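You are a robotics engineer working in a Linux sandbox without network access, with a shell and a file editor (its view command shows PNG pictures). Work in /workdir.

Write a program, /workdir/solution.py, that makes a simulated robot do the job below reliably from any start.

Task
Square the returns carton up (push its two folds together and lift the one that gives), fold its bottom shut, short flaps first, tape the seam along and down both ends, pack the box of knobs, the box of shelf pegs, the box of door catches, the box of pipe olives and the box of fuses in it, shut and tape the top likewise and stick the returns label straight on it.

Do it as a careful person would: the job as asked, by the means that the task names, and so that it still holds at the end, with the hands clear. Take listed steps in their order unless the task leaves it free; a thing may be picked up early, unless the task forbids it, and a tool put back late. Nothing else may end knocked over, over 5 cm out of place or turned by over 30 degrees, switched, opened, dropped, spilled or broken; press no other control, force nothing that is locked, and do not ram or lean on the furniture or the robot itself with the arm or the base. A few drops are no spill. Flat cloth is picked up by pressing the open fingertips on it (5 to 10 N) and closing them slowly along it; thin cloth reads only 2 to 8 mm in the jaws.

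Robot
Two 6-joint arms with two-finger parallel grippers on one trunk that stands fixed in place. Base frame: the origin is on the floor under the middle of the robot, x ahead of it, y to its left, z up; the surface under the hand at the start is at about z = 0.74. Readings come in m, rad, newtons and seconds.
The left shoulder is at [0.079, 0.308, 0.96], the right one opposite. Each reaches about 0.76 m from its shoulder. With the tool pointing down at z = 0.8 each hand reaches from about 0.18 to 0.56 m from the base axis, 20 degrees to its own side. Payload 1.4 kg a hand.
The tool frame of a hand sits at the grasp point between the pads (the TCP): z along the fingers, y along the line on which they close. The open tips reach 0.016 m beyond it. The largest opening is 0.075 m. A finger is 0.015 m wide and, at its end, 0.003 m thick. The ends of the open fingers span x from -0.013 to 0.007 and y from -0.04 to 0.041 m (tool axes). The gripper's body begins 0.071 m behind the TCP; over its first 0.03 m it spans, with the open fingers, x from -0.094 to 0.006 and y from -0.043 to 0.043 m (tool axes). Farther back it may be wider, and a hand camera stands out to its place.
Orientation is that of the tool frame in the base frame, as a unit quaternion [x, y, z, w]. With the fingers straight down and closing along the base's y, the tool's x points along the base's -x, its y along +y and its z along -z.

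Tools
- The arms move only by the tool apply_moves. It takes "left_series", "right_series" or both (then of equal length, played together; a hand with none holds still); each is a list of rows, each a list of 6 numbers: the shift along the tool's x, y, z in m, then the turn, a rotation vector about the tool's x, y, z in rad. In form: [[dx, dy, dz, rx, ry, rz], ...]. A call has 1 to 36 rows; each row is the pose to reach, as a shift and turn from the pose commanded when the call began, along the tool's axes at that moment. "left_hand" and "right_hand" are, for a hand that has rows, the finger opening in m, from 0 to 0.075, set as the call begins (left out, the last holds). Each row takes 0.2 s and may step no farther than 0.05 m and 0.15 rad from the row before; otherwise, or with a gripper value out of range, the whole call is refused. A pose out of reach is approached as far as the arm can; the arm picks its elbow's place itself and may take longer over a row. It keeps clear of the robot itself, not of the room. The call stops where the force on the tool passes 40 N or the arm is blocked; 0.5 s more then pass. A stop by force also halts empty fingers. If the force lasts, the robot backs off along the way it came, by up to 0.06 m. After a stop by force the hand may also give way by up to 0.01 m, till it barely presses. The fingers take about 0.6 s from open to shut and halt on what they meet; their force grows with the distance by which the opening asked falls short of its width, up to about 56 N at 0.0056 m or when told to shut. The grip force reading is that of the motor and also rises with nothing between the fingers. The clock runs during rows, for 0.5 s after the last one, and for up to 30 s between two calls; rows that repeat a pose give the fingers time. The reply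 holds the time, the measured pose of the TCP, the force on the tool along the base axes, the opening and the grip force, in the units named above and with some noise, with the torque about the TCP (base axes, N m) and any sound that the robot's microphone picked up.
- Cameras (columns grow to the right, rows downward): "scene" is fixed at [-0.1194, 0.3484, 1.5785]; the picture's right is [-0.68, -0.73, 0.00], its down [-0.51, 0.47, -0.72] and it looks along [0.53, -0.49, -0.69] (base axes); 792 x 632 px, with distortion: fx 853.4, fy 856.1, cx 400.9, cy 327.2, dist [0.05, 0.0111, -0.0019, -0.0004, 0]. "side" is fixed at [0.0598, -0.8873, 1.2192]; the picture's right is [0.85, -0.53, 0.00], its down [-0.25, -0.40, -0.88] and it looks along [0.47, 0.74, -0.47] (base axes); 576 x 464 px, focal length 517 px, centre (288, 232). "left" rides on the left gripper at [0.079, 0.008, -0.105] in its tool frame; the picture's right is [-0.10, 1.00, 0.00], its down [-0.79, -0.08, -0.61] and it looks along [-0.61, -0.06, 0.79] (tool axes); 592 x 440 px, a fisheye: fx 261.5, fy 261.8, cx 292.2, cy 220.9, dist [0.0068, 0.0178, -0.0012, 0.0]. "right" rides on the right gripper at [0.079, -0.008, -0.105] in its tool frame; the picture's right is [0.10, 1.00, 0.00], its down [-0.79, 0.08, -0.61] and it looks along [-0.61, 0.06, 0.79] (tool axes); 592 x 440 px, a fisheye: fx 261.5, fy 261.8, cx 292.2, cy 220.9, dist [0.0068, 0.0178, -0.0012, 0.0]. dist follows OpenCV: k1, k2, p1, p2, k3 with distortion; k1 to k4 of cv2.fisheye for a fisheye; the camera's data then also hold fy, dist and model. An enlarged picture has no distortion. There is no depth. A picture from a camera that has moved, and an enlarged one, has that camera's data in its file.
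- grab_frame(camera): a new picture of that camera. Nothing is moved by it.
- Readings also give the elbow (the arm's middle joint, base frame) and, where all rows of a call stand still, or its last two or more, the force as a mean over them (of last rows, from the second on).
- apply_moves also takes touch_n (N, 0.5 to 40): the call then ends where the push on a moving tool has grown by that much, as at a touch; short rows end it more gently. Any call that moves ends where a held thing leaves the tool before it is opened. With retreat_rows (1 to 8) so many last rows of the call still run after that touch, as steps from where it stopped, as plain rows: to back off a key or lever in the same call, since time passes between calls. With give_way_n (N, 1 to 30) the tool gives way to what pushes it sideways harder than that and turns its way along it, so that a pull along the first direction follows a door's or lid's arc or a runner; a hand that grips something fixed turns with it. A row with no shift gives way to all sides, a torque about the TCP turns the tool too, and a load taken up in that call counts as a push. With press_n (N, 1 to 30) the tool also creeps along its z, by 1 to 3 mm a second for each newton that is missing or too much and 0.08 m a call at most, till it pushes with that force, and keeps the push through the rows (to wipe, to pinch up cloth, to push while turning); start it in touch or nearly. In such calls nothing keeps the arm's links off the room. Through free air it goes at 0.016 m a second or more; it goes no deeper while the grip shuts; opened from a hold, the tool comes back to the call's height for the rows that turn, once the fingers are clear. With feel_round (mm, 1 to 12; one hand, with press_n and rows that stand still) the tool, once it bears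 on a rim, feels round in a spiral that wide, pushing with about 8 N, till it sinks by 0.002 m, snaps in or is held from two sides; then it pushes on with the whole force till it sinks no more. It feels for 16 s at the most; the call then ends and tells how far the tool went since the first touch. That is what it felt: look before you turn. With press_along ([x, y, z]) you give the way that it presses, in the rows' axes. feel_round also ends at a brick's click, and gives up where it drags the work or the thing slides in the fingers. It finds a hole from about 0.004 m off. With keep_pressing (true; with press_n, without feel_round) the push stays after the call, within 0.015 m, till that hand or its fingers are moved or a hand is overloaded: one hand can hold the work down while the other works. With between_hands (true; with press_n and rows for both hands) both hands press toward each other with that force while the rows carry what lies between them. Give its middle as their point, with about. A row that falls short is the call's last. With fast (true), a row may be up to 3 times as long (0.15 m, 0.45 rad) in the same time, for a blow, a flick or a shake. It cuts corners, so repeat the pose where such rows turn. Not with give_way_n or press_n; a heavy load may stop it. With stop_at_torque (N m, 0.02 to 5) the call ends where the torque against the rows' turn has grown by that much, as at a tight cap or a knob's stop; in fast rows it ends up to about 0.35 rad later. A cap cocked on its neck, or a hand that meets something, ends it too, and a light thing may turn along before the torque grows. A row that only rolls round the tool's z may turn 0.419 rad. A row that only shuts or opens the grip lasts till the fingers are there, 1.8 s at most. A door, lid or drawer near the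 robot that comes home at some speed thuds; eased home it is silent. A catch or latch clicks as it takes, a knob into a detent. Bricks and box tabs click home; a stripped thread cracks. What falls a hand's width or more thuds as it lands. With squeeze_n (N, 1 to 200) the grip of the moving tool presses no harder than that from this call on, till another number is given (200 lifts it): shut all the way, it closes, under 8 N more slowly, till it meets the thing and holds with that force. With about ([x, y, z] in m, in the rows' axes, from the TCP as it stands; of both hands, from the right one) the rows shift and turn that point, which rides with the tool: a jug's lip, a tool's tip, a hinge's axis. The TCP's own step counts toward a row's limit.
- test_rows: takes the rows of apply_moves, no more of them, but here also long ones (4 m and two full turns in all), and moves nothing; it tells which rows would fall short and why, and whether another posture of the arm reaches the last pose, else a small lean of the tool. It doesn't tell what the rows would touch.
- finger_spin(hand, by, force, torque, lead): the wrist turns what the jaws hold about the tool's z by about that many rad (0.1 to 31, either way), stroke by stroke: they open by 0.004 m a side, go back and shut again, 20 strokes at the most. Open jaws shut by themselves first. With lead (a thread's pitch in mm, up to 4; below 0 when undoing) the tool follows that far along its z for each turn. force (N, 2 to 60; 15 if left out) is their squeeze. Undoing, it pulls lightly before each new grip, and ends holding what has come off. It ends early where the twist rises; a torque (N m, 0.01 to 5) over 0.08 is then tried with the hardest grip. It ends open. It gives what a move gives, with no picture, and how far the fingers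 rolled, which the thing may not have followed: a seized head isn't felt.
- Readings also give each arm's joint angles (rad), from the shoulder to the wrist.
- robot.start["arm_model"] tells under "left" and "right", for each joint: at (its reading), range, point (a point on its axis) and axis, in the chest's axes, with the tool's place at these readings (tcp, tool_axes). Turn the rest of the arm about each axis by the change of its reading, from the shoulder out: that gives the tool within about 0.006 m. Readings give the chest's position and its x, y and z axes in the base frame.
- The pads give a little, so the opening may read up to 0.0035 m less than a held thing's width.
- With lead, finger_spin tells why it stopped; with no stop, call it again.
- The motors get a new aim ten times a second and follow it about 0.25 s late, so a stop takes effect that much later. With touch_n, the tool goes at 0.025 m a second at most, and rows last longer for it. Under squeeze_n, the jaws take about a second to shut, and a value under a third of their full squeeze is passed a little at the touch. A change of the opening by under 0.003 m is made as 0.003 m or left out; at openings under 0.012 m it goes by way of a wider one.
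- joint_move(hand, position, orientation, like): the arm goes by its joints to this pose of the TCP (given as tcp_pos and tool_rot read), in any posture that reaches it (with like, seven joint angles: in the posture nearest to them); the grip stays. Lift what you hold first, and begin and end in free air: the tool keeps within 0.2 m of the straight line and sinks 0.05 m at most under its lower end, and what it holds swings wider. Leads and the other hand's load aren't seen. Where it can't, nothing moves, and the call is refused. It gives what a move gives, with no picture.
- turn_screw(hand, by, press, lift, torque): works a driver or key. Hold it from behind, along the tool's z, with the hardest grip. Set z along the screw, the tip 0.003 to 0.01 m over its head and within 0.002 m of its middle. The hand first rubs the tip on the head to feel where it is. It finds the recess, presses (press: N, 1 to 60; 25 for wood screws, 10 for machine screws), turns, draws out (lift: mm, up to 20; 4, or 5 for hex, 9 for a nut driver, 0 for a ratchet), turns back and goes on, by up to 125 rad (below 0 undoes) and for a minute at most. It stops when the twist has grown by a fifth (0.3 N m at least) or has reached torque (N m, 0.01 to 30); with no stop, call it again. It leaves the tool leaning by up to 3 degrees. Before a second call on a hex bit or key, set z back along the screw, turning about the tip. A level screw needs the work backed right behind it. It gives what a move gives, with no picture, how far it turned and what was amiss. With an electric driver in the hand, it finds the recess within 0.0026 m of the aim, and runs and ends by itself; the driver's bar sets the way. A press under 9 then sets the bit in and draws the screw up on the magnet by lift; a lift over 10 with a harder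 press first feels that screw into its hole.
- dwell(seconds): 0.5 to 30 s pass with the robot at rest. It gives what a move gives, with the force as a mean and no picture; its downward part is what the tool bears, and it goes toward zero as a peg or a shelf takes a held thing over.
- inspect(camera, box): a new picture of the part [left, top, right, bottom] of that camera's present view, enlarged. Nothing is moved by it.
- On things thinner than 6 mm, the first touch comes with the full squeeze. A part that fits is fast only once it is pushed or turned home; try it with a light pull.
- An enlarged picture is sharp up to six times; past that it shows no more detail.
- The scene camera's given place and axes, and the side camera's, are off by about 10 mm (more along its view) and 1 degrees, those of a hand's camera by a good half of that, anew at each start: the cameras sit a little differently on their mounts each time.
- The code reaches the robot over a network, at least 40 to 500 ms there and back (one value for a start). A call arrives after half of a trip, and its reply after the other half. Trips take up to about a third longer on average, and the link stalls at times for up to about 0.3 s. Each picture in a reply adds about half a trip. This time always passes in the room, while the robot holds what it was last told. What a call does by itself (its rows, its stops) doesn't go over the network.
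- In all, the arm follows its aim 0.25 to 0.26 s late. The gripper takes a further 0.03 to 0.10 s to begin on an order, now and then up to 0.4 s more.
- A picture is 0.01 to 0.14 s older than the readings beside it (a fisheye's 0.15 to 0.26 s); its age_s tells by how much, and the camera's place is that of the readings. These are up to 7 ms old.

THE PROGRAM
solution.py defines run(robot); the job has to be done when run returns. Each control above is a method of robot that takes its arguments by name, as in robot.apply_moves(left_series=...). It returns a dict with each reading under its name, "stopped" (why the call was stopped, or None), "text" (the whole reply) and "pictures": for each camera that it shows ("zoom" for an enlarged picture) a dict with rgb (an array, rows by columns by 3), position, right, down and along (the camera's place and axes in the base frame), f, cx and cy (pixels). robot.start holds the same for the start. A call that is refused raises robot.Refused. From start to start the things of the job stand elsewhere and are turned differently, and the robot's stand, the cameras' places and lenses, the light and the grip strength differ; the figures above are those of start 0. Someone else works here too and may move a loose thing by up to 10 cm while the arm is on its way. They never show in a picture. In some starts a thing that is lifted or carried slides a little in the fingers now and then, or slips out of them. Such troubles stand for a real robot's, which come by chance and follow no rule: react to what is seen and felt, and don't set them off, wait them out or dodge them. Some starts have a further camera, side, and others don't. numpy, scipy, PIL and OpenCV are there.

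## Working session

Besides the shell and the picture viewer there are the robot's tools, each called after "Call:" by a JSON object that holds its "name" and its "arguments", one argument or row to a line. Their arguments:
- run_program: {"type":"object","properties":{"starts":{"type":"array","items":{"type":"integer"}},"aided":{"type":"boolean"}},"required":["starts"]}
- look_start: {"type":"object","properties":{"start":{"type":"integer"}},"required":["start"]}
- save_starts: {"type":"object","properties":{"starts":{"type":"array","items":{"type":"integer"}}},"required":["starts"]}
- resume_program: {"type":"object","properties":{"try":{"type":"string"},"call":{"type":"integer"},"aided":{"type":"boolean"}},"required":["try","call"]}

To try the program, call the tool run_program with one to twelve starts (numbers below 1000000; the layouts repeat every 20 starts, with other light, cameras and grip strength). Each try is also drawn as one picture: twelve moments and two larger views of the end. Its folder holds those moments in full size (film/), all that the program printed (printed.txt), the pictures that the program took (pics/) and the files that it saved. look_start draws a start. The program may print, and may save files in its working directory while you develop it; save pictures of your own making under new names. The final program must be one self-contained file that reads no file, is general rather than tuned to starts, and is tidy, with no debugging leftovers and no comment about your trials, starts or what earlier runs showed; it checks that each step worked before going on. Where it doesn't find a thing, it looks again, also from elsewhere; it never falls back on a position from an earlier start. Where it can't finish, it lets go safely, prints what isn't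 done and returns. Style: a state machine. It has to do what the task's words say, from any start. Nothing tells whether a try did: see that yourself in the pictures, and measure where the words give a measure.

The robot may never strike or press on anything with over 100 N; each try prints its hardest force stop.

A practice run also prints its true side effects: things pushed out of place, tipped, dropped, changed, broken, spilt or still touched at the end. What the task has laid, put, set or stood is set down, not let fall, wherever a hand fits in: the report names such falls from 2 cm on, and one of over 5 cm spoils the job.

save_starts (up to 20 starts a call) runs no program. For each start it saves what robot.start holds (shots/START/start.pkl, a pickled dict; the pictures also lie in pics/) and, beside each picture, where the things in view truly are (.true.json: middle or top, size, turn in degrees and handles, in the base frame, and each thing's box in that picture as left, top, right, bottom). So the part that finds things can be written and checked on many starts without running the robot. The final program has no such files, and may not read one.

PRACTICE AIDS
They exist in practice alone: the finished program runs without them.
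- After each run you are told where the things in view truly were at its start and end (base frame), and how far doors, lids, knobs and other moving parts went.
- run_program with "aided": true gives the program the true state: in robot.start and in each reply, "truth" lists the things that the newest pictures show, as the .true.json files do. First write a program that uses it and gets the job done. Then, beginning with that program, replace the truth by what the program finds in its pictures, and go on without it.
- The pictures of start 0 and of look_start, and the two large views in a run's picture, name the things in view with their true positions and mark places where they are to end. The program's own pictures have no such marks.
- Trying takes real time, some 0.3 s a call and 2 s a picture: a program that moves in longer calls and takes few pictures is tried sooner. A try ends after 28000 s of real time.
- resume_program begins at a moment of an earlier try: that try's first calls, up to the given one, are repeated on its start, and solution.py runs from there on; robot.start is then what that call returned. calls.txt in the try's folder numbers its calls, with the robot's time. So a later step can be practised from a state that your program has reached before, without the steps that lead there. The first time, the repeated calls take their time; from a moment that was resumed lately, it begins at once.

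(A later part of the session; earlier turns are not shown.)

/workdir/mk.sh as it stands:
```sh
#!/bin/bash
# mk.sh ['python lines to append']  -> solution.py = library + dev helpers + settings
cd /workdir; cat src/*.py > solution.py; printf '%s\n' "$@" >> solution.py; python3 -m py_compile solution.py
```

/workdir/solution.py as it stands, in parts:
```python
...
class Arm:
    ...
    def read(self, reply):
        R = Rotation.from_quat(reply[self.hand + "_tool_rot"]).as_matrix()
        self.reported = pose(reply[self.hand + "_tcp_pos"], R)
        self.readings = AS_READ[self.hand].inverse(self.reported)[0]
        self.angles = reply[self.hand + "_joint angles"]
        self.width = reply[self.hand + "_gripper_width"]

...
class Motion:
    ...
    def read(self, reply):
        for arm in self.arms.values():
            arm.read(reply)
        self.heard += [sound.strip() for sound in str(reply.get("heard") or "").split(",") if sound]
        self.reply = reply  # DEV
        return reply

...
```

```bash
cd /workdir && ./mk.sh "TRIES=3" && wc -l solution.py && python3 -c "import ast;ast.parse(open('solution.py').read())" && ls runs | tail -8 && df -h . | tail -1
```

```text
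3256 solution.py
060_start52
060_start54
060_start55
060_start58
061_start61
061_start63
061_start82
061_start84
/dev/vda        252G  4.4G   77G   6% /
```

```bash
cd /workdir && cat src/m_job.py src/z_dev.py
```

```text
# ----------------------------------------------------------------------------
# The job.
# ----------------------------------------------------------------------------
class State(enum.IntEnum):
    (SURVEY, CLEAR, SQUARE, STAND, BOTTOM_SHORT, BOTTOM_LONG, BOTTOM_TAPE, TURN, PACK,
     TOP_SHORT, TOP_LONG, TOP_TAPE, STOW, PEEL, LAY, PRESS, DONE) = range(17)


AIMS = ("find the things", "make room for the carton", "square the carton up", "stand it on end",
        "fold the bottom's short flaps", "fold the bottom's long flaps", "tape the bottom", "turn the carton over",
        "pack the boxes", "fold the top's short flaps", "fold the top's long flaps", "tape the top",
        "put the tape gun back", "peel the label off", "lay it on the carton", "press it on")
TRIES = 5


class Job(Labelling):
    """Each state's step returns the state to go to, or None for the next one. A step that meets trouble is
    backed out of and tried again from what is seen then."""

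    def __init__(self, robot):
        super().__init__(robot)
        self.state = State.SURVEY
        self.tries = dict.fromkeys(State, 0)
        self.packed = {}
        self.label_is, self.label_plan = "fed", None

    @property
    def site(self):
        return self.top_site if self.state >= State.TURN else self.bottom_site

    def steps(self):
        return {State.SURVEY: self.survey, State.CLEAR: self.clear, State.SQUARE: self.square, State.STAND: self.stand,
                State.BOTTOM_SHORT: self.fold_short, State.BOTTOM_LONG: self.fold_long, State.BOTTOM_TAPE: self.seal,
                State.TURN: self.turn, State.PACK: self.pack_next,
                State.TOP_SHORT: self.fold_short, State.TOP_LONG: self.fold_long, State.TOP_TAPE: self.seal,
                State.STOW: self.stow_gun, State.PEEL: self.peel_label, State.LAY: self.lay_label, State.PRESS: self.press_label}

    def run(self):
        while self.state is not State.DONE:
            if self.checkpoint(): return  # DEV
            try:
                self.state = self.steps()[self.state]() or State(self.state + 1)
            except (Trouble, self.robot.Refused) as trouble:
                print(f"While trying to {AIMS[self.state]}: {trouble}.")
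                note("!!! TROUBLE", self.state.name, trouble)  # DEV
                self.tries[self.state] += 1
                self.recover()
                if self.tries[self.state] >= TRIES:
                    return print("Not done:", "; ".join(AIMS[self.state:]) + ".")
                self.state = self.fall_back()
        self.checkpoint()  # DEV
        print("The carton is packed, taped and labelled.")

    def fall_back(self):
        """The state that suits the carton as it is seen after some trouble."""
        if self.state in (State.SQUARE, State.STAND) and self.carton.corner < rad(45):
            return State.CLEAR
        if self.state in (State.STAND, State.BOTTOM_SHORT, State.BOTTOM_LONG):
            return max(self.state, State.BOTTOM_SHORT) if self.on_end() else State.STAND
        if self.state >= State.PEEL:
            return {"fed": State.PEEL, "held": State.LAY, "laid": State.PRESS}[self.label_is]
        return self.state

    def clear(self):
        self.bottom_site, self.top_site = self.choose_site(BOTTOM_SITES, 0.16), self.choose_site(TOP_SITES, 0.1)
        self.make_room(self.keep_out(), open_carton(self.top_site))

    def seal(self):
        self.tape()
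        if not self.check_tape():
            if self.tries[self.state] < 2:
                raise Trouble("the tape has gaps")
            print("The tape may still have gaps.")

    def turn(self):
        if self.least(LONG) > 70:
            self.eyes.expect(self.carton.folded(range(4), SHUT).upended(), carton_doubt(0.003, 0.015))
        if not self.on_end():
            self.turn_over()
        if not self.on_end():
            raise Trouble("the carton isn't upright")

    def pack_next(self):
        waiting = [name for name in BOXES if name not in self.packed]
        if waiting:
            self.centre()
            self.pack(waiting[0])
            return State.PACK

    def recover(self):
        """Takes the load off both hands, sets down what they hold, stands back and looks."""
        for step in (self.ease_off, self.set_down, self.look_again):
            try:
                step()
            except (Trouble, self.robot.Refused) as trouble:
                note("!!! in recovery", step.__name__, trouble)  # DEV
                print(f"While backing off: {trouble}.")

    def ease_off(self):
        self.move({hand: arm.now for hand, arm in self.arms.items()})
        empty = [hand for hand in HANDS if hand not in self.holding and not (hand == "left" and self.label_is == "held")]
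        self.grip({hand: max(self.arms[hand].width, 0.03) for hand in empty if self.arms[hand].width > 0.0009} or {"left": self.arms["left"].width})
        for hand, arm in self.arms.items():
            if gaps_of(arm.balls(), self.blocks()) < 0.02:
                ways = chained(backed(arm.now, 0.05), hovering(arm.now, 0.06), raised(arm.now, 0.06))[:, None]
                self.move({hand: ways[np.argmax(self.rate(hand, ways, arm.width, held=arm.held))]})

    def set_down(self):
        for hand, (name, grip, width) in list(self.holding.items()):
            if self.arms[hand].width < width - 0.008:
                del self.holding[hand]
                self.arms[hand].let_go()
                self.things[name] = self.things[name].placed(level(self.arms[hand].now @ inv(grip), origin(self.things[name].T)[2]))
                self.find(name)
            else:
                self.put(hand, self.things[name].T, min(OPEN, width + 0.024))

    def look_again(self):
        if self.state is not State.SURVEY:
            self.eyes.loosen(carton_doubt(0.008, 0.06, 0.04, dict.fromkeys(range(4), 0.1)))
            self.stand_back()
            self.watch()


def run(robot):
    Job(robot).run()


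# ---- development only -------------------------------------------------------
np.set_printoptions(suppress=True, linewidth=200)
def dev_start():
    m = re.search(r"start(\d+)", os.getcwd()); return int(m.group(1)) if m else -1
def plain(o):
    if isinstance(o, enum.Enum): return ("@enum", o.name)
    if isinstance(o, dict): return ("@dict", [(plain(k), plain(v)) for k, v in o.items()])
    if isinstance(o, (list, tuple)): return ("@list" if isinstance(o, list) else "@tuple", [plain(v) for v in o])
    if globals().get(type(o).__name__) is type(o) and type(o).__name__ != "Rotation":
        return ("@obj", type(o).__name__, {k: plain(v) for k, v in o.__dict__.items() if k not in ("robot", "motion", "tone", "rgb", "views_seen", "reply", "last", "truth") and not (k == "arms" and isinstance(o, Eyes))})
    return o
def unplain(o):
    if not isinstance(o, tuple): return o
    if o[0] == "@enum": return State[o[1].replace("LABEL", "PEEL")]
    if o[0] == "@dict": return {unplain(k): unplain(v) for k, v in o[1]}
    if o[0] == "@obj":
        x = object.__new__(globals()[o[1]]); x.__dict__.update({k: unplain(v) for k, v in o[2].items()}); return x
    return (list if o[0] == "@list" else tuple)(unplain(v) for v in o[1])
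def dev_truth(self):
    T = getattr(self.eyes, "truth", {})
    c = T.get("returns carton")
    if not c: return ""
    return f" TRUE {c['centre']} yaw {c['yaw']} tilt {c['tilt']} " + " ".join("".join(w[0] for w in n.split()[2:]) + f"={t['now']:.0f}" for n, t in T.items() if "now" in t and "carton" in n and abs(t["now"]) > 3)
def show(self, label, views, fit):
    if fit is None: return note(f"  see {label}: nothing")
    t = fit.thing
    s = f"  see {label} [{self.calls()}] {'+'.join(v.camera[:2] for v in views)} share {fit.share:.2f} m {fit.merit:.2f} n {fit.count} " + "/".join(f"{(m > 0.3).mean():.2f}" if len(m) else "-" for m in fit.met)
    if isinstance(t, Carton):
        s += f" p {origin(t.T).round(3)} wall {origin(t.wall(3)).round(3)} yaw {deg(yaw_of(axis(t.T, 0))):.1f} up {axis(t.T, 2)[2]:.2f} corner {deg(t.corner):.0f} flaps {[round(deg(t.flaps[1, k])) for k in range(4)]}" + ("" if label in ("learn", "flat") else dev_truth(self))
    else:
        s += f" p {at(t.T, GUN_MIDDLE if isinstance(t, Gun) else NOWHERE).round(3)} yaw {deg(yaw_of(axis(t.T, 0))):.1f}"
        for n, k in getattr(self.eyes, "truth", {}).items():
            if n.split()[-1] in label.split() and "carton" not in n: s += f" TRUE {k.get('centre')} {k.get('yaw')} {k.get('tilt')}"
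    note(s)
    os.makedirs("see", exist_ok=True)
    name = f"see/{self.calls():04d}_{len(os.listdir('see')):03d}_{label.split(' shown')[0].replace(' ', '_')}"
    shown = [v for v in views if True][-4:] if len(views) != len(fit.cameras) else views
    ims = []
    for v in views[:16]:
        match = [T for T in fit.cameras if gap(T, v.T)[0] < 0.06 and gap(T, v.T)[1] < 0.25]
        if not match: continue
        T0, v.T = v.T, min(match, key=lambda T: gap(T, v.T)[0] + gap(T, v.T)[1])
        im = v.rgb.copy(); O = Outline(v, t, self.screens("carton") if isinstance(t, Carton) else (), spacing=6)
        for p, k in zip(O.uv, O.met()): cv2.circle(im, tuple((p * 16).astype(int)), 18, (0, 255, 0) if k > 0.3 else (255, 0, 255), -1, cv2.LINE_AA, 4)
        v.T = T0
        ims.append(cv2.resize(im, (528, 420), interpolation=cv2.INTER_AREA))
    if ims: cv2.imwrite(name + ".jpg", np.hstack(ims[:4])[:, :, ::-1])
    if len(views) <= 4:
        with open(name + ".pkl", "wb") as f:
            pickle.dump({"job": plain(self), "views": plain(views), "fit": plain(t), "images": [cv2.imencode(".jpg", v.rgb, [cv2.IMWRITE_JPEG_QUALITY, 97, cv2.IMWRITE_JPEG_SAMPLING_FACTOR, cv2.IMWRITE_JPEG_SAMPLING_FACTOR_444])[1] for v in views]}, f)
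def checkpoint(self):
    t = getattr(self, "reply", self.robot.start)["time_s"]
    note(f"=== {self.state.name} call {self.calls()} t={t:.1f} real {time.time() - T_REAL:.0f}")
    with open(f"cp_{self.calls():04d}_{self.state.name}.pkl", "wb") as f: pickle.dump({"t": t, "call": self.calls(), "job": plain(self)}, f)
    return self.state.name in STOP
def dump(self, views):
    with open("survey.pkl", "wb") as f:
        pickle.dump({"job": plain(self), "views": plain(views), "images": [cv2.imencode(".jpg", v.rgb, [cv2.IMWRITE_JPEG_QUALITY, 97, cv2.IMWRITE_JPEG_SAMPLING_FACTOR, cv2.IMWRITE_JPEG_SAMPLING_FACTOR_444])[1] for v in views]}, f)
    if DUMP_ONLY: raise SystemExit
Job.show, Job.checkpoint, Job.dump = show, checkpoint, dump
T_REAL = time.time()
def revive(data, robot):
    job = unplain(data); job.robot = robot; job.eyes.motion, job.eyes.arms = job, job.arms
    return job
def run(robot):
    import traceback
    robot.no_side = dev_start() // 20 % 2 == 1 and NO_SIDE
    job = None
    if robot.start["time_s"] > 0:
        found = []
        for f in glob.glob(f"/workdir/runs/{RESUME}*_start{dev_start()}/cp_*.pkl"):
            call = int(os.path.basename(f).split("_")[1])
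            try: t = [float(l.split()[1]) for l in open(os.path.dirname(f) + "/calls.txt") if l.split()[0] == str(call)]
            except OSError: continue
            if t and abs(t[0] - robot.start["time_s"]) < 2.5: found.append(f)
        f = max(found); d = pickle.load(open(f, "rb"))
        job = revive(d["job"], robot); job.base = d["call"]; job.tries = dict.fromkeys(State, 0); note("resumed", f)
    else: job = Job(robot)
    try: (EXPERIMENT or Job.run)(job)
    except SystemExit: pass
    except Exception: note("!!! CRASH", traceback.format_exc()); raise
STOP, NO_SIDE, EXPERIMENT, RESUME, DUMP_ONLY = (), True, None, "", False
```

Call:
{"name": "run_program", "arguments": {
  "starts": [100,125,106,128,109,131,112,134,121,103,124,113],
  "aided": true
}}

```text
start 100: the program ran to its end; ended at 726 s after 534 calls; force stops 0; side effects: box of shelf pegs was let fall 2 cm into its place; picture: runs/062_start100/film.png
truly, at the start (base frame, m): returns carton middle [0.429, -0.235, 0.742], turned -83.0 degrees; box of knobs middle [0.407, -0.046, 0.758], turned 76.0 degrees; returns carton inside top [0.385, -0.24, 0.828], turned -83.0 degrees; box of shelf pegs middle [0.35, 0.102, 0.755], turned 19.0 degrees; box of door catches middle [0.514, 0.089, 0.757], turned -113.0 degrees; box of pipe olives middle [0.516, -0.035, 0.756], turned -37.0 degrees; box of fuses middle [0.399, 0.252, 0.754], turned -30.0 degrees; returns label middle [0.654, 0.06, 0.815], turned -97.0 degrees; returns carton left bottom flap middle [0.335, -0.211, 0.749], turned to 0.0 degrees (shut 90.0, open 0.0); returns carton front bottom flap middle [0.336, -0.246, 0.742], turned to 0.0 degrees (shut 90.0, open 0.0); returns carton left wall middle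 [0.425, -0.2, 0.749], turned to 2.0 degrees (shut 90.0, open 0.0); returns carton left top flap middle [0.514, -0.189, 0.749], turned to 0.0 degrees (shut 90.0, open 0.0); returns carton back bottom flap middle [0.357, -0.415, 0.752], turned to 0.0 degrees (shut 90.0, open 0.0); returns carton front top flap middle [0.522, -0.223, 0.742], turned to 0.0 degrees (shut 90.0, open 0.0); returns carton back wall middle [0.45, -0.403, 0.752], turned to 178.0 degrees (shut 90.0, open 0.0); returns carton right bottom flap middle [0.365, -0.449, 0.745], turned to -0.0 degrees (shut 90.0, open 0.0)
truly, at the end (base frame, m): returns carton middle [0.525, -0.109, 0.792], turned -59.0 degrees; box of knobs middle [0.489, -0.13, 0.765], turned 124.0 degrees; returns carton inside top [0.45, -0.154, 0.748], turned -59.0 degrees; box of shelf pegs middle [0.451, -0.162, 0.761], turned -60.0 degrees; box of door catches middle [0.514, 0.089, 0.757], turned -113.0 degrees; box of pipe olives middle [0.305, 0.179, 0.756], turned -90.0 degrees; box of fuses middle [0.399, 0.252, 0.754], turned -30.0 degrees; returns label middle [0.654, 0.06, 0.815], turned -97.0 degrees; returns carton back top flap middle [0.378, -0.204, 0.886], turned to -1.5 degrees (shut 90.0, open 0.0); returns carton left top flap middle [0.39, -0.052, 0.882], turned to -0.1 degrees (shut 90.0, open 0.0); returns carton front top flap middle [0.524, -0.11, 0.886], turned to 1.2 degrees (shut 90.0, open 0.0); returns carton back wall middle [0.379, -0.203, 0.792], turned to 92.3 degrees (shut 90.0, open 0.0); returns carton left wall middle [0.39, -0.052, 0.792], turned to 87.7 degrees (shut 90.0, open 0.0); returns carton right top flap middle [0.514, -0.261, 0.882], turned to 0.0 degrees (shut 90.0, open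 0.0); returns carton left bottom flap middle [0.413, -0.088, 0.746], turned to 89.9 degrees (shut 90.0, open 0.0); returns carton back bottom flap middle [0.416, -0.181, 0.742], turned to 90.2 degrees (shut 90.0, open 0.0)
truly, parts that move: returns carton left bottom flap turns from 90 (shut) to 0 (open) degrees: 0 at the start, 0 to 147.6 on the way, 89.9 at the end; returns carton front bottom flap turns from 90 (shut) to 0 (open) degrees: 0 at the start, -1.9 to 90.3 on the way, 90.2 at the end; returns carton left wall turns from 90 (shut) to 0 (open) degrees: 2 at the start, 2 to 135 on the way, 87.7 at the end; returns carton left top flap turns from 90 (shut) to 0 (open) degrees: 0 at the start, -0.1 to 0 on the way, -0.1 at the end; returns carton back bottom flap turns from 90 (shut) to 0 (open) degrees: 0 at the start, -2.5 to 90.3 on the way, 90.2 at the end; returns carton front top flap turns from 90 (shut) to 0 (open) degrees: 0 at the start, 0 to 1.4 on the way, 1.2 at the end; returns carton back wall turns from 90 (shut) to 0 (open) degrees: 178 at the start, 45 to 178 on the way, 92.3 at the end; returns carton right bottom flap turns from 90 (shut) to 0 (open) degrees: -0 at the start, -0.1 to 160.9 on the way, 89.9 at the end
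While trying to tape the bottom: the roller doesn't stay on the carton's end.
While trying to pack the boxes: stopped in row 12 (right hand): the held thing left the tool.
While trying to pack the boxes: the right hand doesn't get down round the shelf pegs.
While trying to pack the boxes: the right hand can't pack the shelf pegs.
Not done: pack the boxes; fold the top's short flaps; fold the top's long flaps; tape the top; put the tape gun back; peel the label off; lay it on the carton; press it on.

start 125: the program ran to its end; ended at 471 s after 394 calls; force stops 0; side effects: none; picture: runs/062_start125/film.png
truly, at the start (base frame, m): returns carton middle [0.425, -0.195, 0.742], turned -90.0 degrees; box of knobs middle [0.269, 0.078, 0.758], turned -95.0 degrees; returns carton inside top [0.38, -0.195, 0.828], turned -90.0 degrees; box of shelf pegs middle [0.381, 0.075, 0.755], turned -163.0 degrees; box of door catches middle [0.388, 0.18, 0.757], turned 10.0 degrees; box of pipe olives middle [0.635, -0.014, 0.756], turned 130.0 degrees; box of fuses middle [0.55, -0.007, 0.754], turned 2.0 degrees; returns label middle [0.53, 0.105, 0.815], turned -90.0 degrees; returns carton front bottom flap middle [0.331, -0.195, 0.742], turned to 0.0 degrees (shut 90.0, open 0.0); returns carton left bottom flap middle [0.335, -0.16, 0.749], turned to 0.0 degrees (shut 90.0, open 0.0); returns carton back bottom flap middle [0.331, -0.365, 0.752], turned to 0.0 degrees (shut 90.0, open 0.0); returns carton left wall middle [0.425, -0.16, 0.749], turned to 2.0 degrees (shut 90.0, open 0.0); returns carton back wall middle [0.425, -0.365, 0.752], turned to 178.0 degrees (shut 90.0, open 0.0); returns carton right bottom flap middle [0.335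, -0.4, 0.745], turned to -0.0 degrees (shut 90.0, open 0.0); returns carton right wall middle [0.425, -0.4, 0.745], turned to 2.0 degrees (shut 90.0, open 0.0); returns carton left top flap middle [0.515, -0.16, 0.749], turned to 0.0 degrees (shut 90.0, open 0.0)
truly, at the end (base frame, m): returns carton middle [0.444, -0.217, 0.876], turned -31.0 degrees; box of knobs middle [0.269, 0.078, 0.758], turned -95.0 degrees; returns carton inside top [0.488, -0.142, 0.921], turned -31.0 degrees; box of shelf pegs middle [0.381, 0.075, 0.755], turned -163.0 degrees; box of door catches middle [0.388, 0.18, 0.757], turned 10.0 degrees; box of pipe olives middle [0.638, -0.379, 0.756], turned 60.0 degrees; box of fuses middle [0.264, 0.202, 0.754], turned 175.0 degrees; returns label middle [0.53, 0.105, 0.815], turned -90.0 degrees; returns carton front bottom flap middle [0.466, -0.179, 0.927], turned to 90.2 degrees (shut 90.0, open 0.0); returns carton left bottom flap middle [0.422, -0.104, 0.923], turned to 89.9 degrees (shut 90.0, open 0.0); returns carton right bottom flap middle [0.558, -0.182, 0.923], turned to 89.9 degrees (shut 90.0, open 0.0); returns carton back bottom flap middle [0.514, -0.106, 0.927], turned to 90.2 degrees (shut 90.0, open 0.0); returns carton left wall middle [0.385, -0.081, 0.876], turned to 88.6 degrees (shut 90.0, open 0.0); returns carton right wall middle [0.594, -0.205, 0.876], turned to 88.6 degrees (shut 90.0, open 0.0); returns carton front top flap middle [0.444, -0.216, 0.783], turned to 0.8 degrees (shut 90.0, open 0.0); returns carton back wall middle [0.536, -0.069, 0.876], turned to 91.4 degrees (shut 90.0, open 0.0)
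truly, parts that move: returns carton front bottom flap turns from 90 (shut) to 0 (open) degrees: 0 at the start, -4.2 to 90.3 on the way, 90.2 at the end; returns carton left bottom flap turns from 90 (shut) to 0 (open) degrees: 0 at the start, 0 to 147.6 on the way, 89.9 at the end; returns carton back bottom flap turns from 90 (shut) to 0 (open) degrees: 0 at the start, -5.4 to 90.3 on the way, 90.2 at the end; returns carton left wall turns from 90 (shut) to 0 (open) degrees: 2 at the start, 2 to 135 on the way, 88.6 at the end; returns carton back wall turns from 90 (shut) to 0 (open) degrees: 178 at the start, 45 to 178 on the way, 91.4 at the end; returns carton right bottom flap turns from 90 (shut) to 0 (open) degrees: -0 at the start, -1.8 to 142.7 on the way, 89.9 at the end; returns carton right wall turns from 90 (shut) to 0 (open) degrees: 2 at the start, 2 to 135 on the way, 88.6 at the end; returns carton left top flap turns from 90 (shut) to 0 (open) degrees: 0 at the start, -0.1 to 0 on the way, -0.1 at the end
While trying to make room for the carton: the right hand doesn't get down round the pipe olives.
While trying to make room for the carton: the left hand doesn't get down round the fuses.
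While trying to tape the bottom: the roller doesn't stay on the carton's end.
While trying to tape the bottom: the arms can't slide the carton into place.
While trying to tape the bottom: the arms can't slide the carton into place.
Not done: tape the bottom; turn the carton over; pack the boxes; fold the top's short flaps; fold the top's long flaps; tape the top; put the tape gun back; peel the label off; lay it on the carton; press it on.

start 106: the program ran to its end; ended at 560 s after 422 calls; force stops 0; side effects: none; picture: runs/062_start106/film.png
truly, at the start (base frame, m): returns carton middle [0.461, -0.215, 0.742], turned -65.0 degrees; box of knobs middle [0.468, 0.015, 0.758], turned 83.0 degrees; returns carton inside top [0.421, -0.234, 0.828], turned -65.0 degrees; box of shelf pegs middle [0.454, 0.145, 0.755], turned 133.0 degrees; box of door catches middle [0.374, 0.012, 0.757], turned -123.0 degrees; box of pipe olives middle [0.744, -0.113, 0.756], turned 114.0 degrees; box of fuses middle [0.617, -0.077, 0.754], turned -147.0 degrees; returns label middle [0.597, 0.097, 0.815], turned -79.0 degrees; returns carton left bottom flap middle [0.365, -0.221, 0.749], turned to 0.0 degrees (shut 90.0, open 0.0); returns carton front bottom flap middle [0.376, -0.255, 0.742], turned to 0.0 degrees (shut 90.0, open 0.0); returns carton left wall middle [0.446, -0.183, 0.749], turned to 2.0 degrees (shut 90.0, open 0.0); returns carton back bottom flap middle [0.449, -0.408, 0.752], turned to 0.0 degrees (shut 90.0, open 0.0); returns carton left top flap middle [0.527, -0.144, 0.749], turned to 0.0 degrees (shut 90.0, open 0.0); returns carton back wall middle [0.534, -0.368, 0.752], turned to 178.0 degrees (shut 90.0, open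 0.0); returns carton front top flap middle [0.546, -0.174, 0.742], turned to 0.0 degrees (shut 90.0, open 0.0); returns carton right bottom flap middle [0.468, -0.438, 0.745], turned to -0.0 degrees (shut 90.0, open 0.0)
truly, at the end (base frame, m): returns carton middle [0.424, -0.21, 0.876], turned -36.0 degrees; box of knobs middle [0.358, -0.477, 0.758], turned -90.0 degrees; returns carton inside top [0.475, -0.14, 0.921], turned -36.0 degrees; box of shelf pegs middle [0.454, 0.145, 0.755], turned 133.0 degrees; box of door catches middle [0.376, 0.081, 0.757], turned -180.0 degrees; box of pipe olives middle [0.384, -0.607, 0.756], turned 67.0 degrees; box of fuses middle [0.36, 0.182, 0.754], turned -90.0 degrees; returns label middle [0.597, 0.097, 0.815], turned -79.0 degrees; returns carton front bottom flap middle [0.45, -0.175, 0.927], turned to 90.2 degrees (shut 90.0, open 0.0); returns carton right bottom flap middle [0.542, -0.186, 0.92], turned to 93.9 degrees (shut 90.0, open 0.0); returns carton left bottom flap middle [0.413, -0.097, 0.923], turned to 90.0 degrees (shut 90.0, open 0.0); returns carton back bottom flap middle [0.506, -0.108, 0.927], turned to 90.2 degrees (shut 90.0, open 0.0); returns carton right wall middle [0.577, -0.213, 0.876], turned to 87.8 degrees (shut 90.0, open 0.0); returns carton left wall middle [0.379, -0.07, 0.876], turned to 87.8 degrees (shut 90.0, open 0.0); returns carton front top flap middle [0.425, -0.209, 0.783], turned to 1.2 degrees (shut 90.0, open 0.0); returns carton back wall middle [0.531, -0.073, 0.876], turned to 92.2 degrees (shut 90.0, open 0.0)
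truly, parts that move: returns carton left bottom flap turns from 90 (shut) to 0 (open) degrees: 0 at the start, 0 to 144.8 on the way, 90 at the end; returns carton front bottom flap turns from 90 (shut) to 0 (open) degrees: 0 at the start, -4.7 to 90.3 on the way, 90.2 at the end; returns carton left wall turns from 90 (shut) to 0 (open) degrees: 2 at the start, 2 to 135 on the way, 87.8 at the end; returns carton back bottom flap turns from 90 (shut) to 0 (open) degrees: 0 at the start, -3.5 to 90.3 on the way, 90.2 at the end; returns carton left top flap turns from 90 (shut) to 0 (open) degrees: 0 at the start, 0 to 0 on the way, -0 at the end; returns carton back wall turns from 90 (shut) to 0 (open) degrees: 178 at the start, 45 to 178 on the way, 92.2 at the end; returns carton front top flap turns from 90 (shut) to 0 (open) degrees: 0 at the start, 0 to 2 on the way, 1.2 at the end; returns carton right bottom flap turns from 90 (shut) to 0 (open) degrees: -0 at the start, -0 to 156.9 on the way, 93.9 at the end
While trying to fold the bottom's long flaps: the long flaps don't stay folded.
While trying to tape the bottom: the roller doesn't stay on the carton's end.
While trying to tape the bottom: the arms can't slide the carton into place.
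While trying to tape the bottom: the arms can't slide the carton into place.
Not done: tape the bottom; turn the carton over; pack the boxes; fold the top's short flaps; fold the top's long flaps; tape the top; put the tape gun back; peel the label off; lay it on the carton; press it on.

start 128: the program ran to its end; ended at 1390 s after 865 calls; force stops 1, the hardest at 40 N; side effects: none; picture: runs/062_start128/film.png
truly, at the start (base frame, m): returns carton middle [0.531, -0.146, 0.742], turned -89.0 degrees; box of knobs middle [0.345, -0.139, 0.758], turned -49.0 degrees; returns carton inside top [0.486, -0.146, 0.828], turned -89.0 degrees; box of shelf pegs middle [0.346, 0.013, 0.755], turned -14.0 degrees; box of door catches middle [0.372, 0.133, 0.757], turned 95.0 degrees; box of pipe olives middle [0.453, 0.036, 0.756], turned -56.0 degrees; box of fuses middle [0.475, 0.164, 0.754], turned 127.0 degrees; returns label middle [0.621, 0.092, 0.815], turned -123.0 degrees; returns carton front bottom flap middle [0.437, -0.147, 0.742], turned to 0.0 degrees (shut 90.0, open 0.0); returns carton left bottom flap middle [0.441, -0.112, 0.749], turned to 0.0 degrees (shut 90.0, open 0.0); returns carton back bottom flap middle [0.439, -0.317, 0.752], turned to 0.0 degrees (shut 90.0, open 0.0); returns carton left wall middle [0.531, -0.111, 0.749], turned to 2.0 degrees (shut 90.0, open 0.0); returns carton right bottom flap middle [0.443, -0.352, 0.745], turned to -0.0 degrees (shut 90.0, open 0.0); returns carton back wall middle [0.533, -0.316, 0.752], turned to 178.0 degrees (shut 90.0, open 0.0); returns carton right wall middle [0.533, -0.351, 0.745], turned to 2.0 degrees (shut 90.0, open 0.0); returns carton left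 top flap middle [0.621, -0.11, 0.749], turned to 0.0 degrees (shut 90.0, open 0.0)
truly, at the end (base frame, m): returns carton middle [0.523, -0.098, 0.792], turned -56.0 degrees; box of knobs middle [0.496, -0.114, 0.765], turned 124.0 degrees; box of shelf pegs middle [0.456, -0.145, 0.758], turned -56.0 degrees; box of door catches middle [0.408, -0.173, 0.764], turned -57.0 degrees; box of pipe olives middle [0.491, -0.126, 0.799], turned 125.0 degrees; box of fuses middle [0.415, -0.174, 0.795], turned -56.0 degrees; returns label middle [0.417, -0.17, 0.845], turned -145.0 degrees; returns carton back top flap middle [0.417, -0.173, 0.843], turned to 90.3 degrees (shut 90.0, open 0.0); returns carton front top flap middle [0.488, -0.122, 0.843], turned to 90.3 degrees (shut 90.0, open 0.0); returns carton left top flap middle [0.408, -0.082, 0.838], turned to 92.0 degrees (shut 90.0, open 0.0); returns carton right top flap middle [0.496, -0.213, 0.839], turned to 90.6 degrees (shut 90.0, open 0.0); returns carton left wall middle [0.383, -0.047, 0.792], turned to 89.4 degrees (shut 90.0, open 0.0); returns carton back wall middle [0.381, -0.197, 0.792], turned to 90.6 degrees (shut 90.0, open 0.0); returns carton right wall middle [0.521, -0.248, 0.792], turned to 89.4 degrees (shut 90.0, open 0.0); returns carton back bottom flap middle [0.417, -0.173, 0.742], turned to 90.0 degrees (shut 90.0, open 0.0); returns carton left bottom flap middle [0.408, -0.082, 0.745], turned to 89.7 degrees (shut 90.0, open 0.0)
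truly, parts that move: returns carton front bottom flap turns from 90 (shut) to 0 (open) degrees: 0 at the start, -4.4 to 90.3 on the way, 90 at the end; returns carton left bottom flap turns from 90 (shut) to 0 (open) degrees: 0 at the start, 0 to 141.7 on the way, 89.7 at the end; returns carton back bottom flap turns from 90 (shut) to 0 (open) degrees: 0 at the start, -6.2 to 90.3 on the way, 90 at the end; returns carton left wall turns from 90 (shut) to 0 (open) degrees: 2 at the start, 2 to 133.8 on the way, 89.4 at the end; returns carton right bottom flap turns from 90 (shut) to 0 (open) degrees: -0 at the start, -0.5 to 143 on the way, 89.7 at the end; returns carton back wall turns from 90 (shut) to 0 (open) degrees: 178 at the start, 46.2 to 178 on the way, 90.6 at the end; returns carton right wall turns from 90 (shut) to 0 (open) degrees: 2 at the start, 2 to 133.8 on the way, 89.4 at the end; returns carton left top flap turns from 90 (shut) to 0 (open) degrees: 0 at the start, -0.2 to 152.2 on the way, 92 at the end
While trying to square the carton up: stopped in row 15 (left hand): the force on the tool passed its limit at 40 N (the readings are from after the stop).
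While trying to square the carton up: the carton isn't square.
The carton is packed, taped and labelled.

start 109: the program ran to its end; ended at 129 s after 84 calls; force stops 0; side effects: none; picture: runs/062_start109/film.png
truly, at the start (base frame, m): returns carton middle [0.443, -0.173, 0.742], turned -94.0 degrees; box of knobs middle [0.452, 0.019, 0.758], turned 102.0 degrees; returns carton inside top [0.398, -0.17, 0.828], turned -94.0 degrees; box of shelf pegs middle [0.37, 0.151, 0.755], turned 1.0 degrees; box of door catches middle [0.395, 0.24, 0.757], turned 126.0 degrees; box of pipe olives middle [0.707, -0.035, 0.756], turned 94.0 degrees; box of fuses middle [0.623, 0.043, 0.754], turned -170.0 degrees; returns label middle [0.567, 0.215, 0.815], turned -95.0 degrees; returns carton front bottom flap middle [0.349, -0.166, 0.742], turned to 0.0 degrees (shut 90.0, open 0.0); returns carton left bottom flap middle [0.356, -0.132, 0.749], turned to 0.0 degrees (shut 90.0, open 0.0); returns carton left wall middle [0.445, -0.138, 0.749], turned to 2.0 degrees (shut 90.0, open 0.0); returns carton back bottom flap middle [0.337, -0.336, 0.752], turned to 0.0 degrees (shut 90.0, open 0.0); returns carton back wall middle [0.431, -0.343, 0.752], turned to 178.0 degrees (shut 90.0, open 0.0); returns carton right bottom flap middle [0.338, -0.371, 0.745], turned to -0.0 degrees (shut 90.0, open 0.0); returns carton right wall middle [0.428, -0.378, 0.745], turned to 2.0 degrees (shut 90.0, open 0.0); returns carton front top flap middle [0.536, -0.18, 0.742], turned to 0.0 degrees (shut 90.0, open 0.0)
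truly, at the end (base frame, m): returns carton middle [0.443, -0.173, 0.742], turned -94.0 degrees; box of knobs middle [0.35, 0.041, 0.758], turned 30.0 degrees; returns carton inside top [0.398, -0.17, 0.828], turned -94.0 degrees; box of shelf pegs middle [0.37, 0.151, 0.755], turned 1.0 degrees; box of door catches middle [0.395, 0.24, 0.757], turned 126.0 degrees; box of pipe olives middle [0.707, -0.035, 0.756], turned 94.0 degrees; box of fuses middle [0.494, 0.097, 0.754], turned -180.0 degrees; returns label middle [0.567, 0.215, 0.815], turned -95.0 degrees; returns carton right wall middle [0.428, -0.378, 0.745], turned to 2.0 degrees (shut 90.0, open 0.0); returns carton back wall middle [0.431, -0.343, 0.752], turned to 178.0 degrees (shut 90.0, open 0.0); returns carton right bottom flap middle [0.338, -0.371, 0.745], turned to -0.0 degrees (shut 90.0, open 0.0); returns carton back bottom flap middle [0.337, -0.336, 0.752], turned to 0.0 degrees (shut 90.0, open 0.0); returns carton right top flap middle [0.518, -0.384, 0.745], turned to -0.0 degrees (shut 90.0, open 0.0); returns carton back top flap middle [0.524, -0.349, 0.752], turned to 0.0 degrees (shut 90.0, open 0.0); returns carton front bottom flap middle [0.349, -0.166, 0.742], turned to 0.0 degrees (shut 90.0, open 0.0); returns carton left bottom flap middle [0.356, -0.132, 0.749], turned to 0.0 degrees (shut 90.0, open 0.0)
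truly, parts that move: returns carton front bottom flap turns from 90 (shut) to 0 (open) degrees: 0 at the start, 0 to 0 on the way, 0 at the end; returns carton left bottom flap turns from 90 (shut) to 0 (open) degrees: 0 at the start, 0 to 0 on the way, 0 at the end; returns carton left wall turns from 90 (shut) to 0 (open) degrees: 2 at the start, 2 to 2 on the way, 2 at the end; returns carton back bottom flap turns from 90 (shut) to 0 (open) degrees: 0 at the start, 0 to 0 on the way, 0 at the end; returns carton back wall turns from 90 (shut) to 0 (open) degrees: 178 at the start, 178 to 178 on the way, 178 at the end; returns carton right bottom flap turns from 90 (shut) to 0 (open) degrees: -0 at the start, -0 to -0 on the way, -0 at the end; returns carton right wall turns from 90 (shut) to 0 (open) degrees: 2 at the start, 2 to 2 on the way, 2 at the end; returns carton front top flap turns from 90 (shut) to 0 (open) degrees: 0 at the start, 0 to 0 on the way, 0 at the end
While trying to make room for the carton: there is no way to move the pipe olives aside.
While trying to make room for the carton: there is no way to move the pipe olives aside.
While trying to make room for the carton: there is no way to move the pipe olives aside.
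Not done: make room for the carton; square the carton up; stand it on end; fold the bottom's short flaps; fold the bottom's long flaps; tape the bottom; turn the carton over; pack the boxes; fold the top's short flaps; fold the top's long flaps; tape the top; put the tape gun back; peel the label off; lay it on the carton; press it on.

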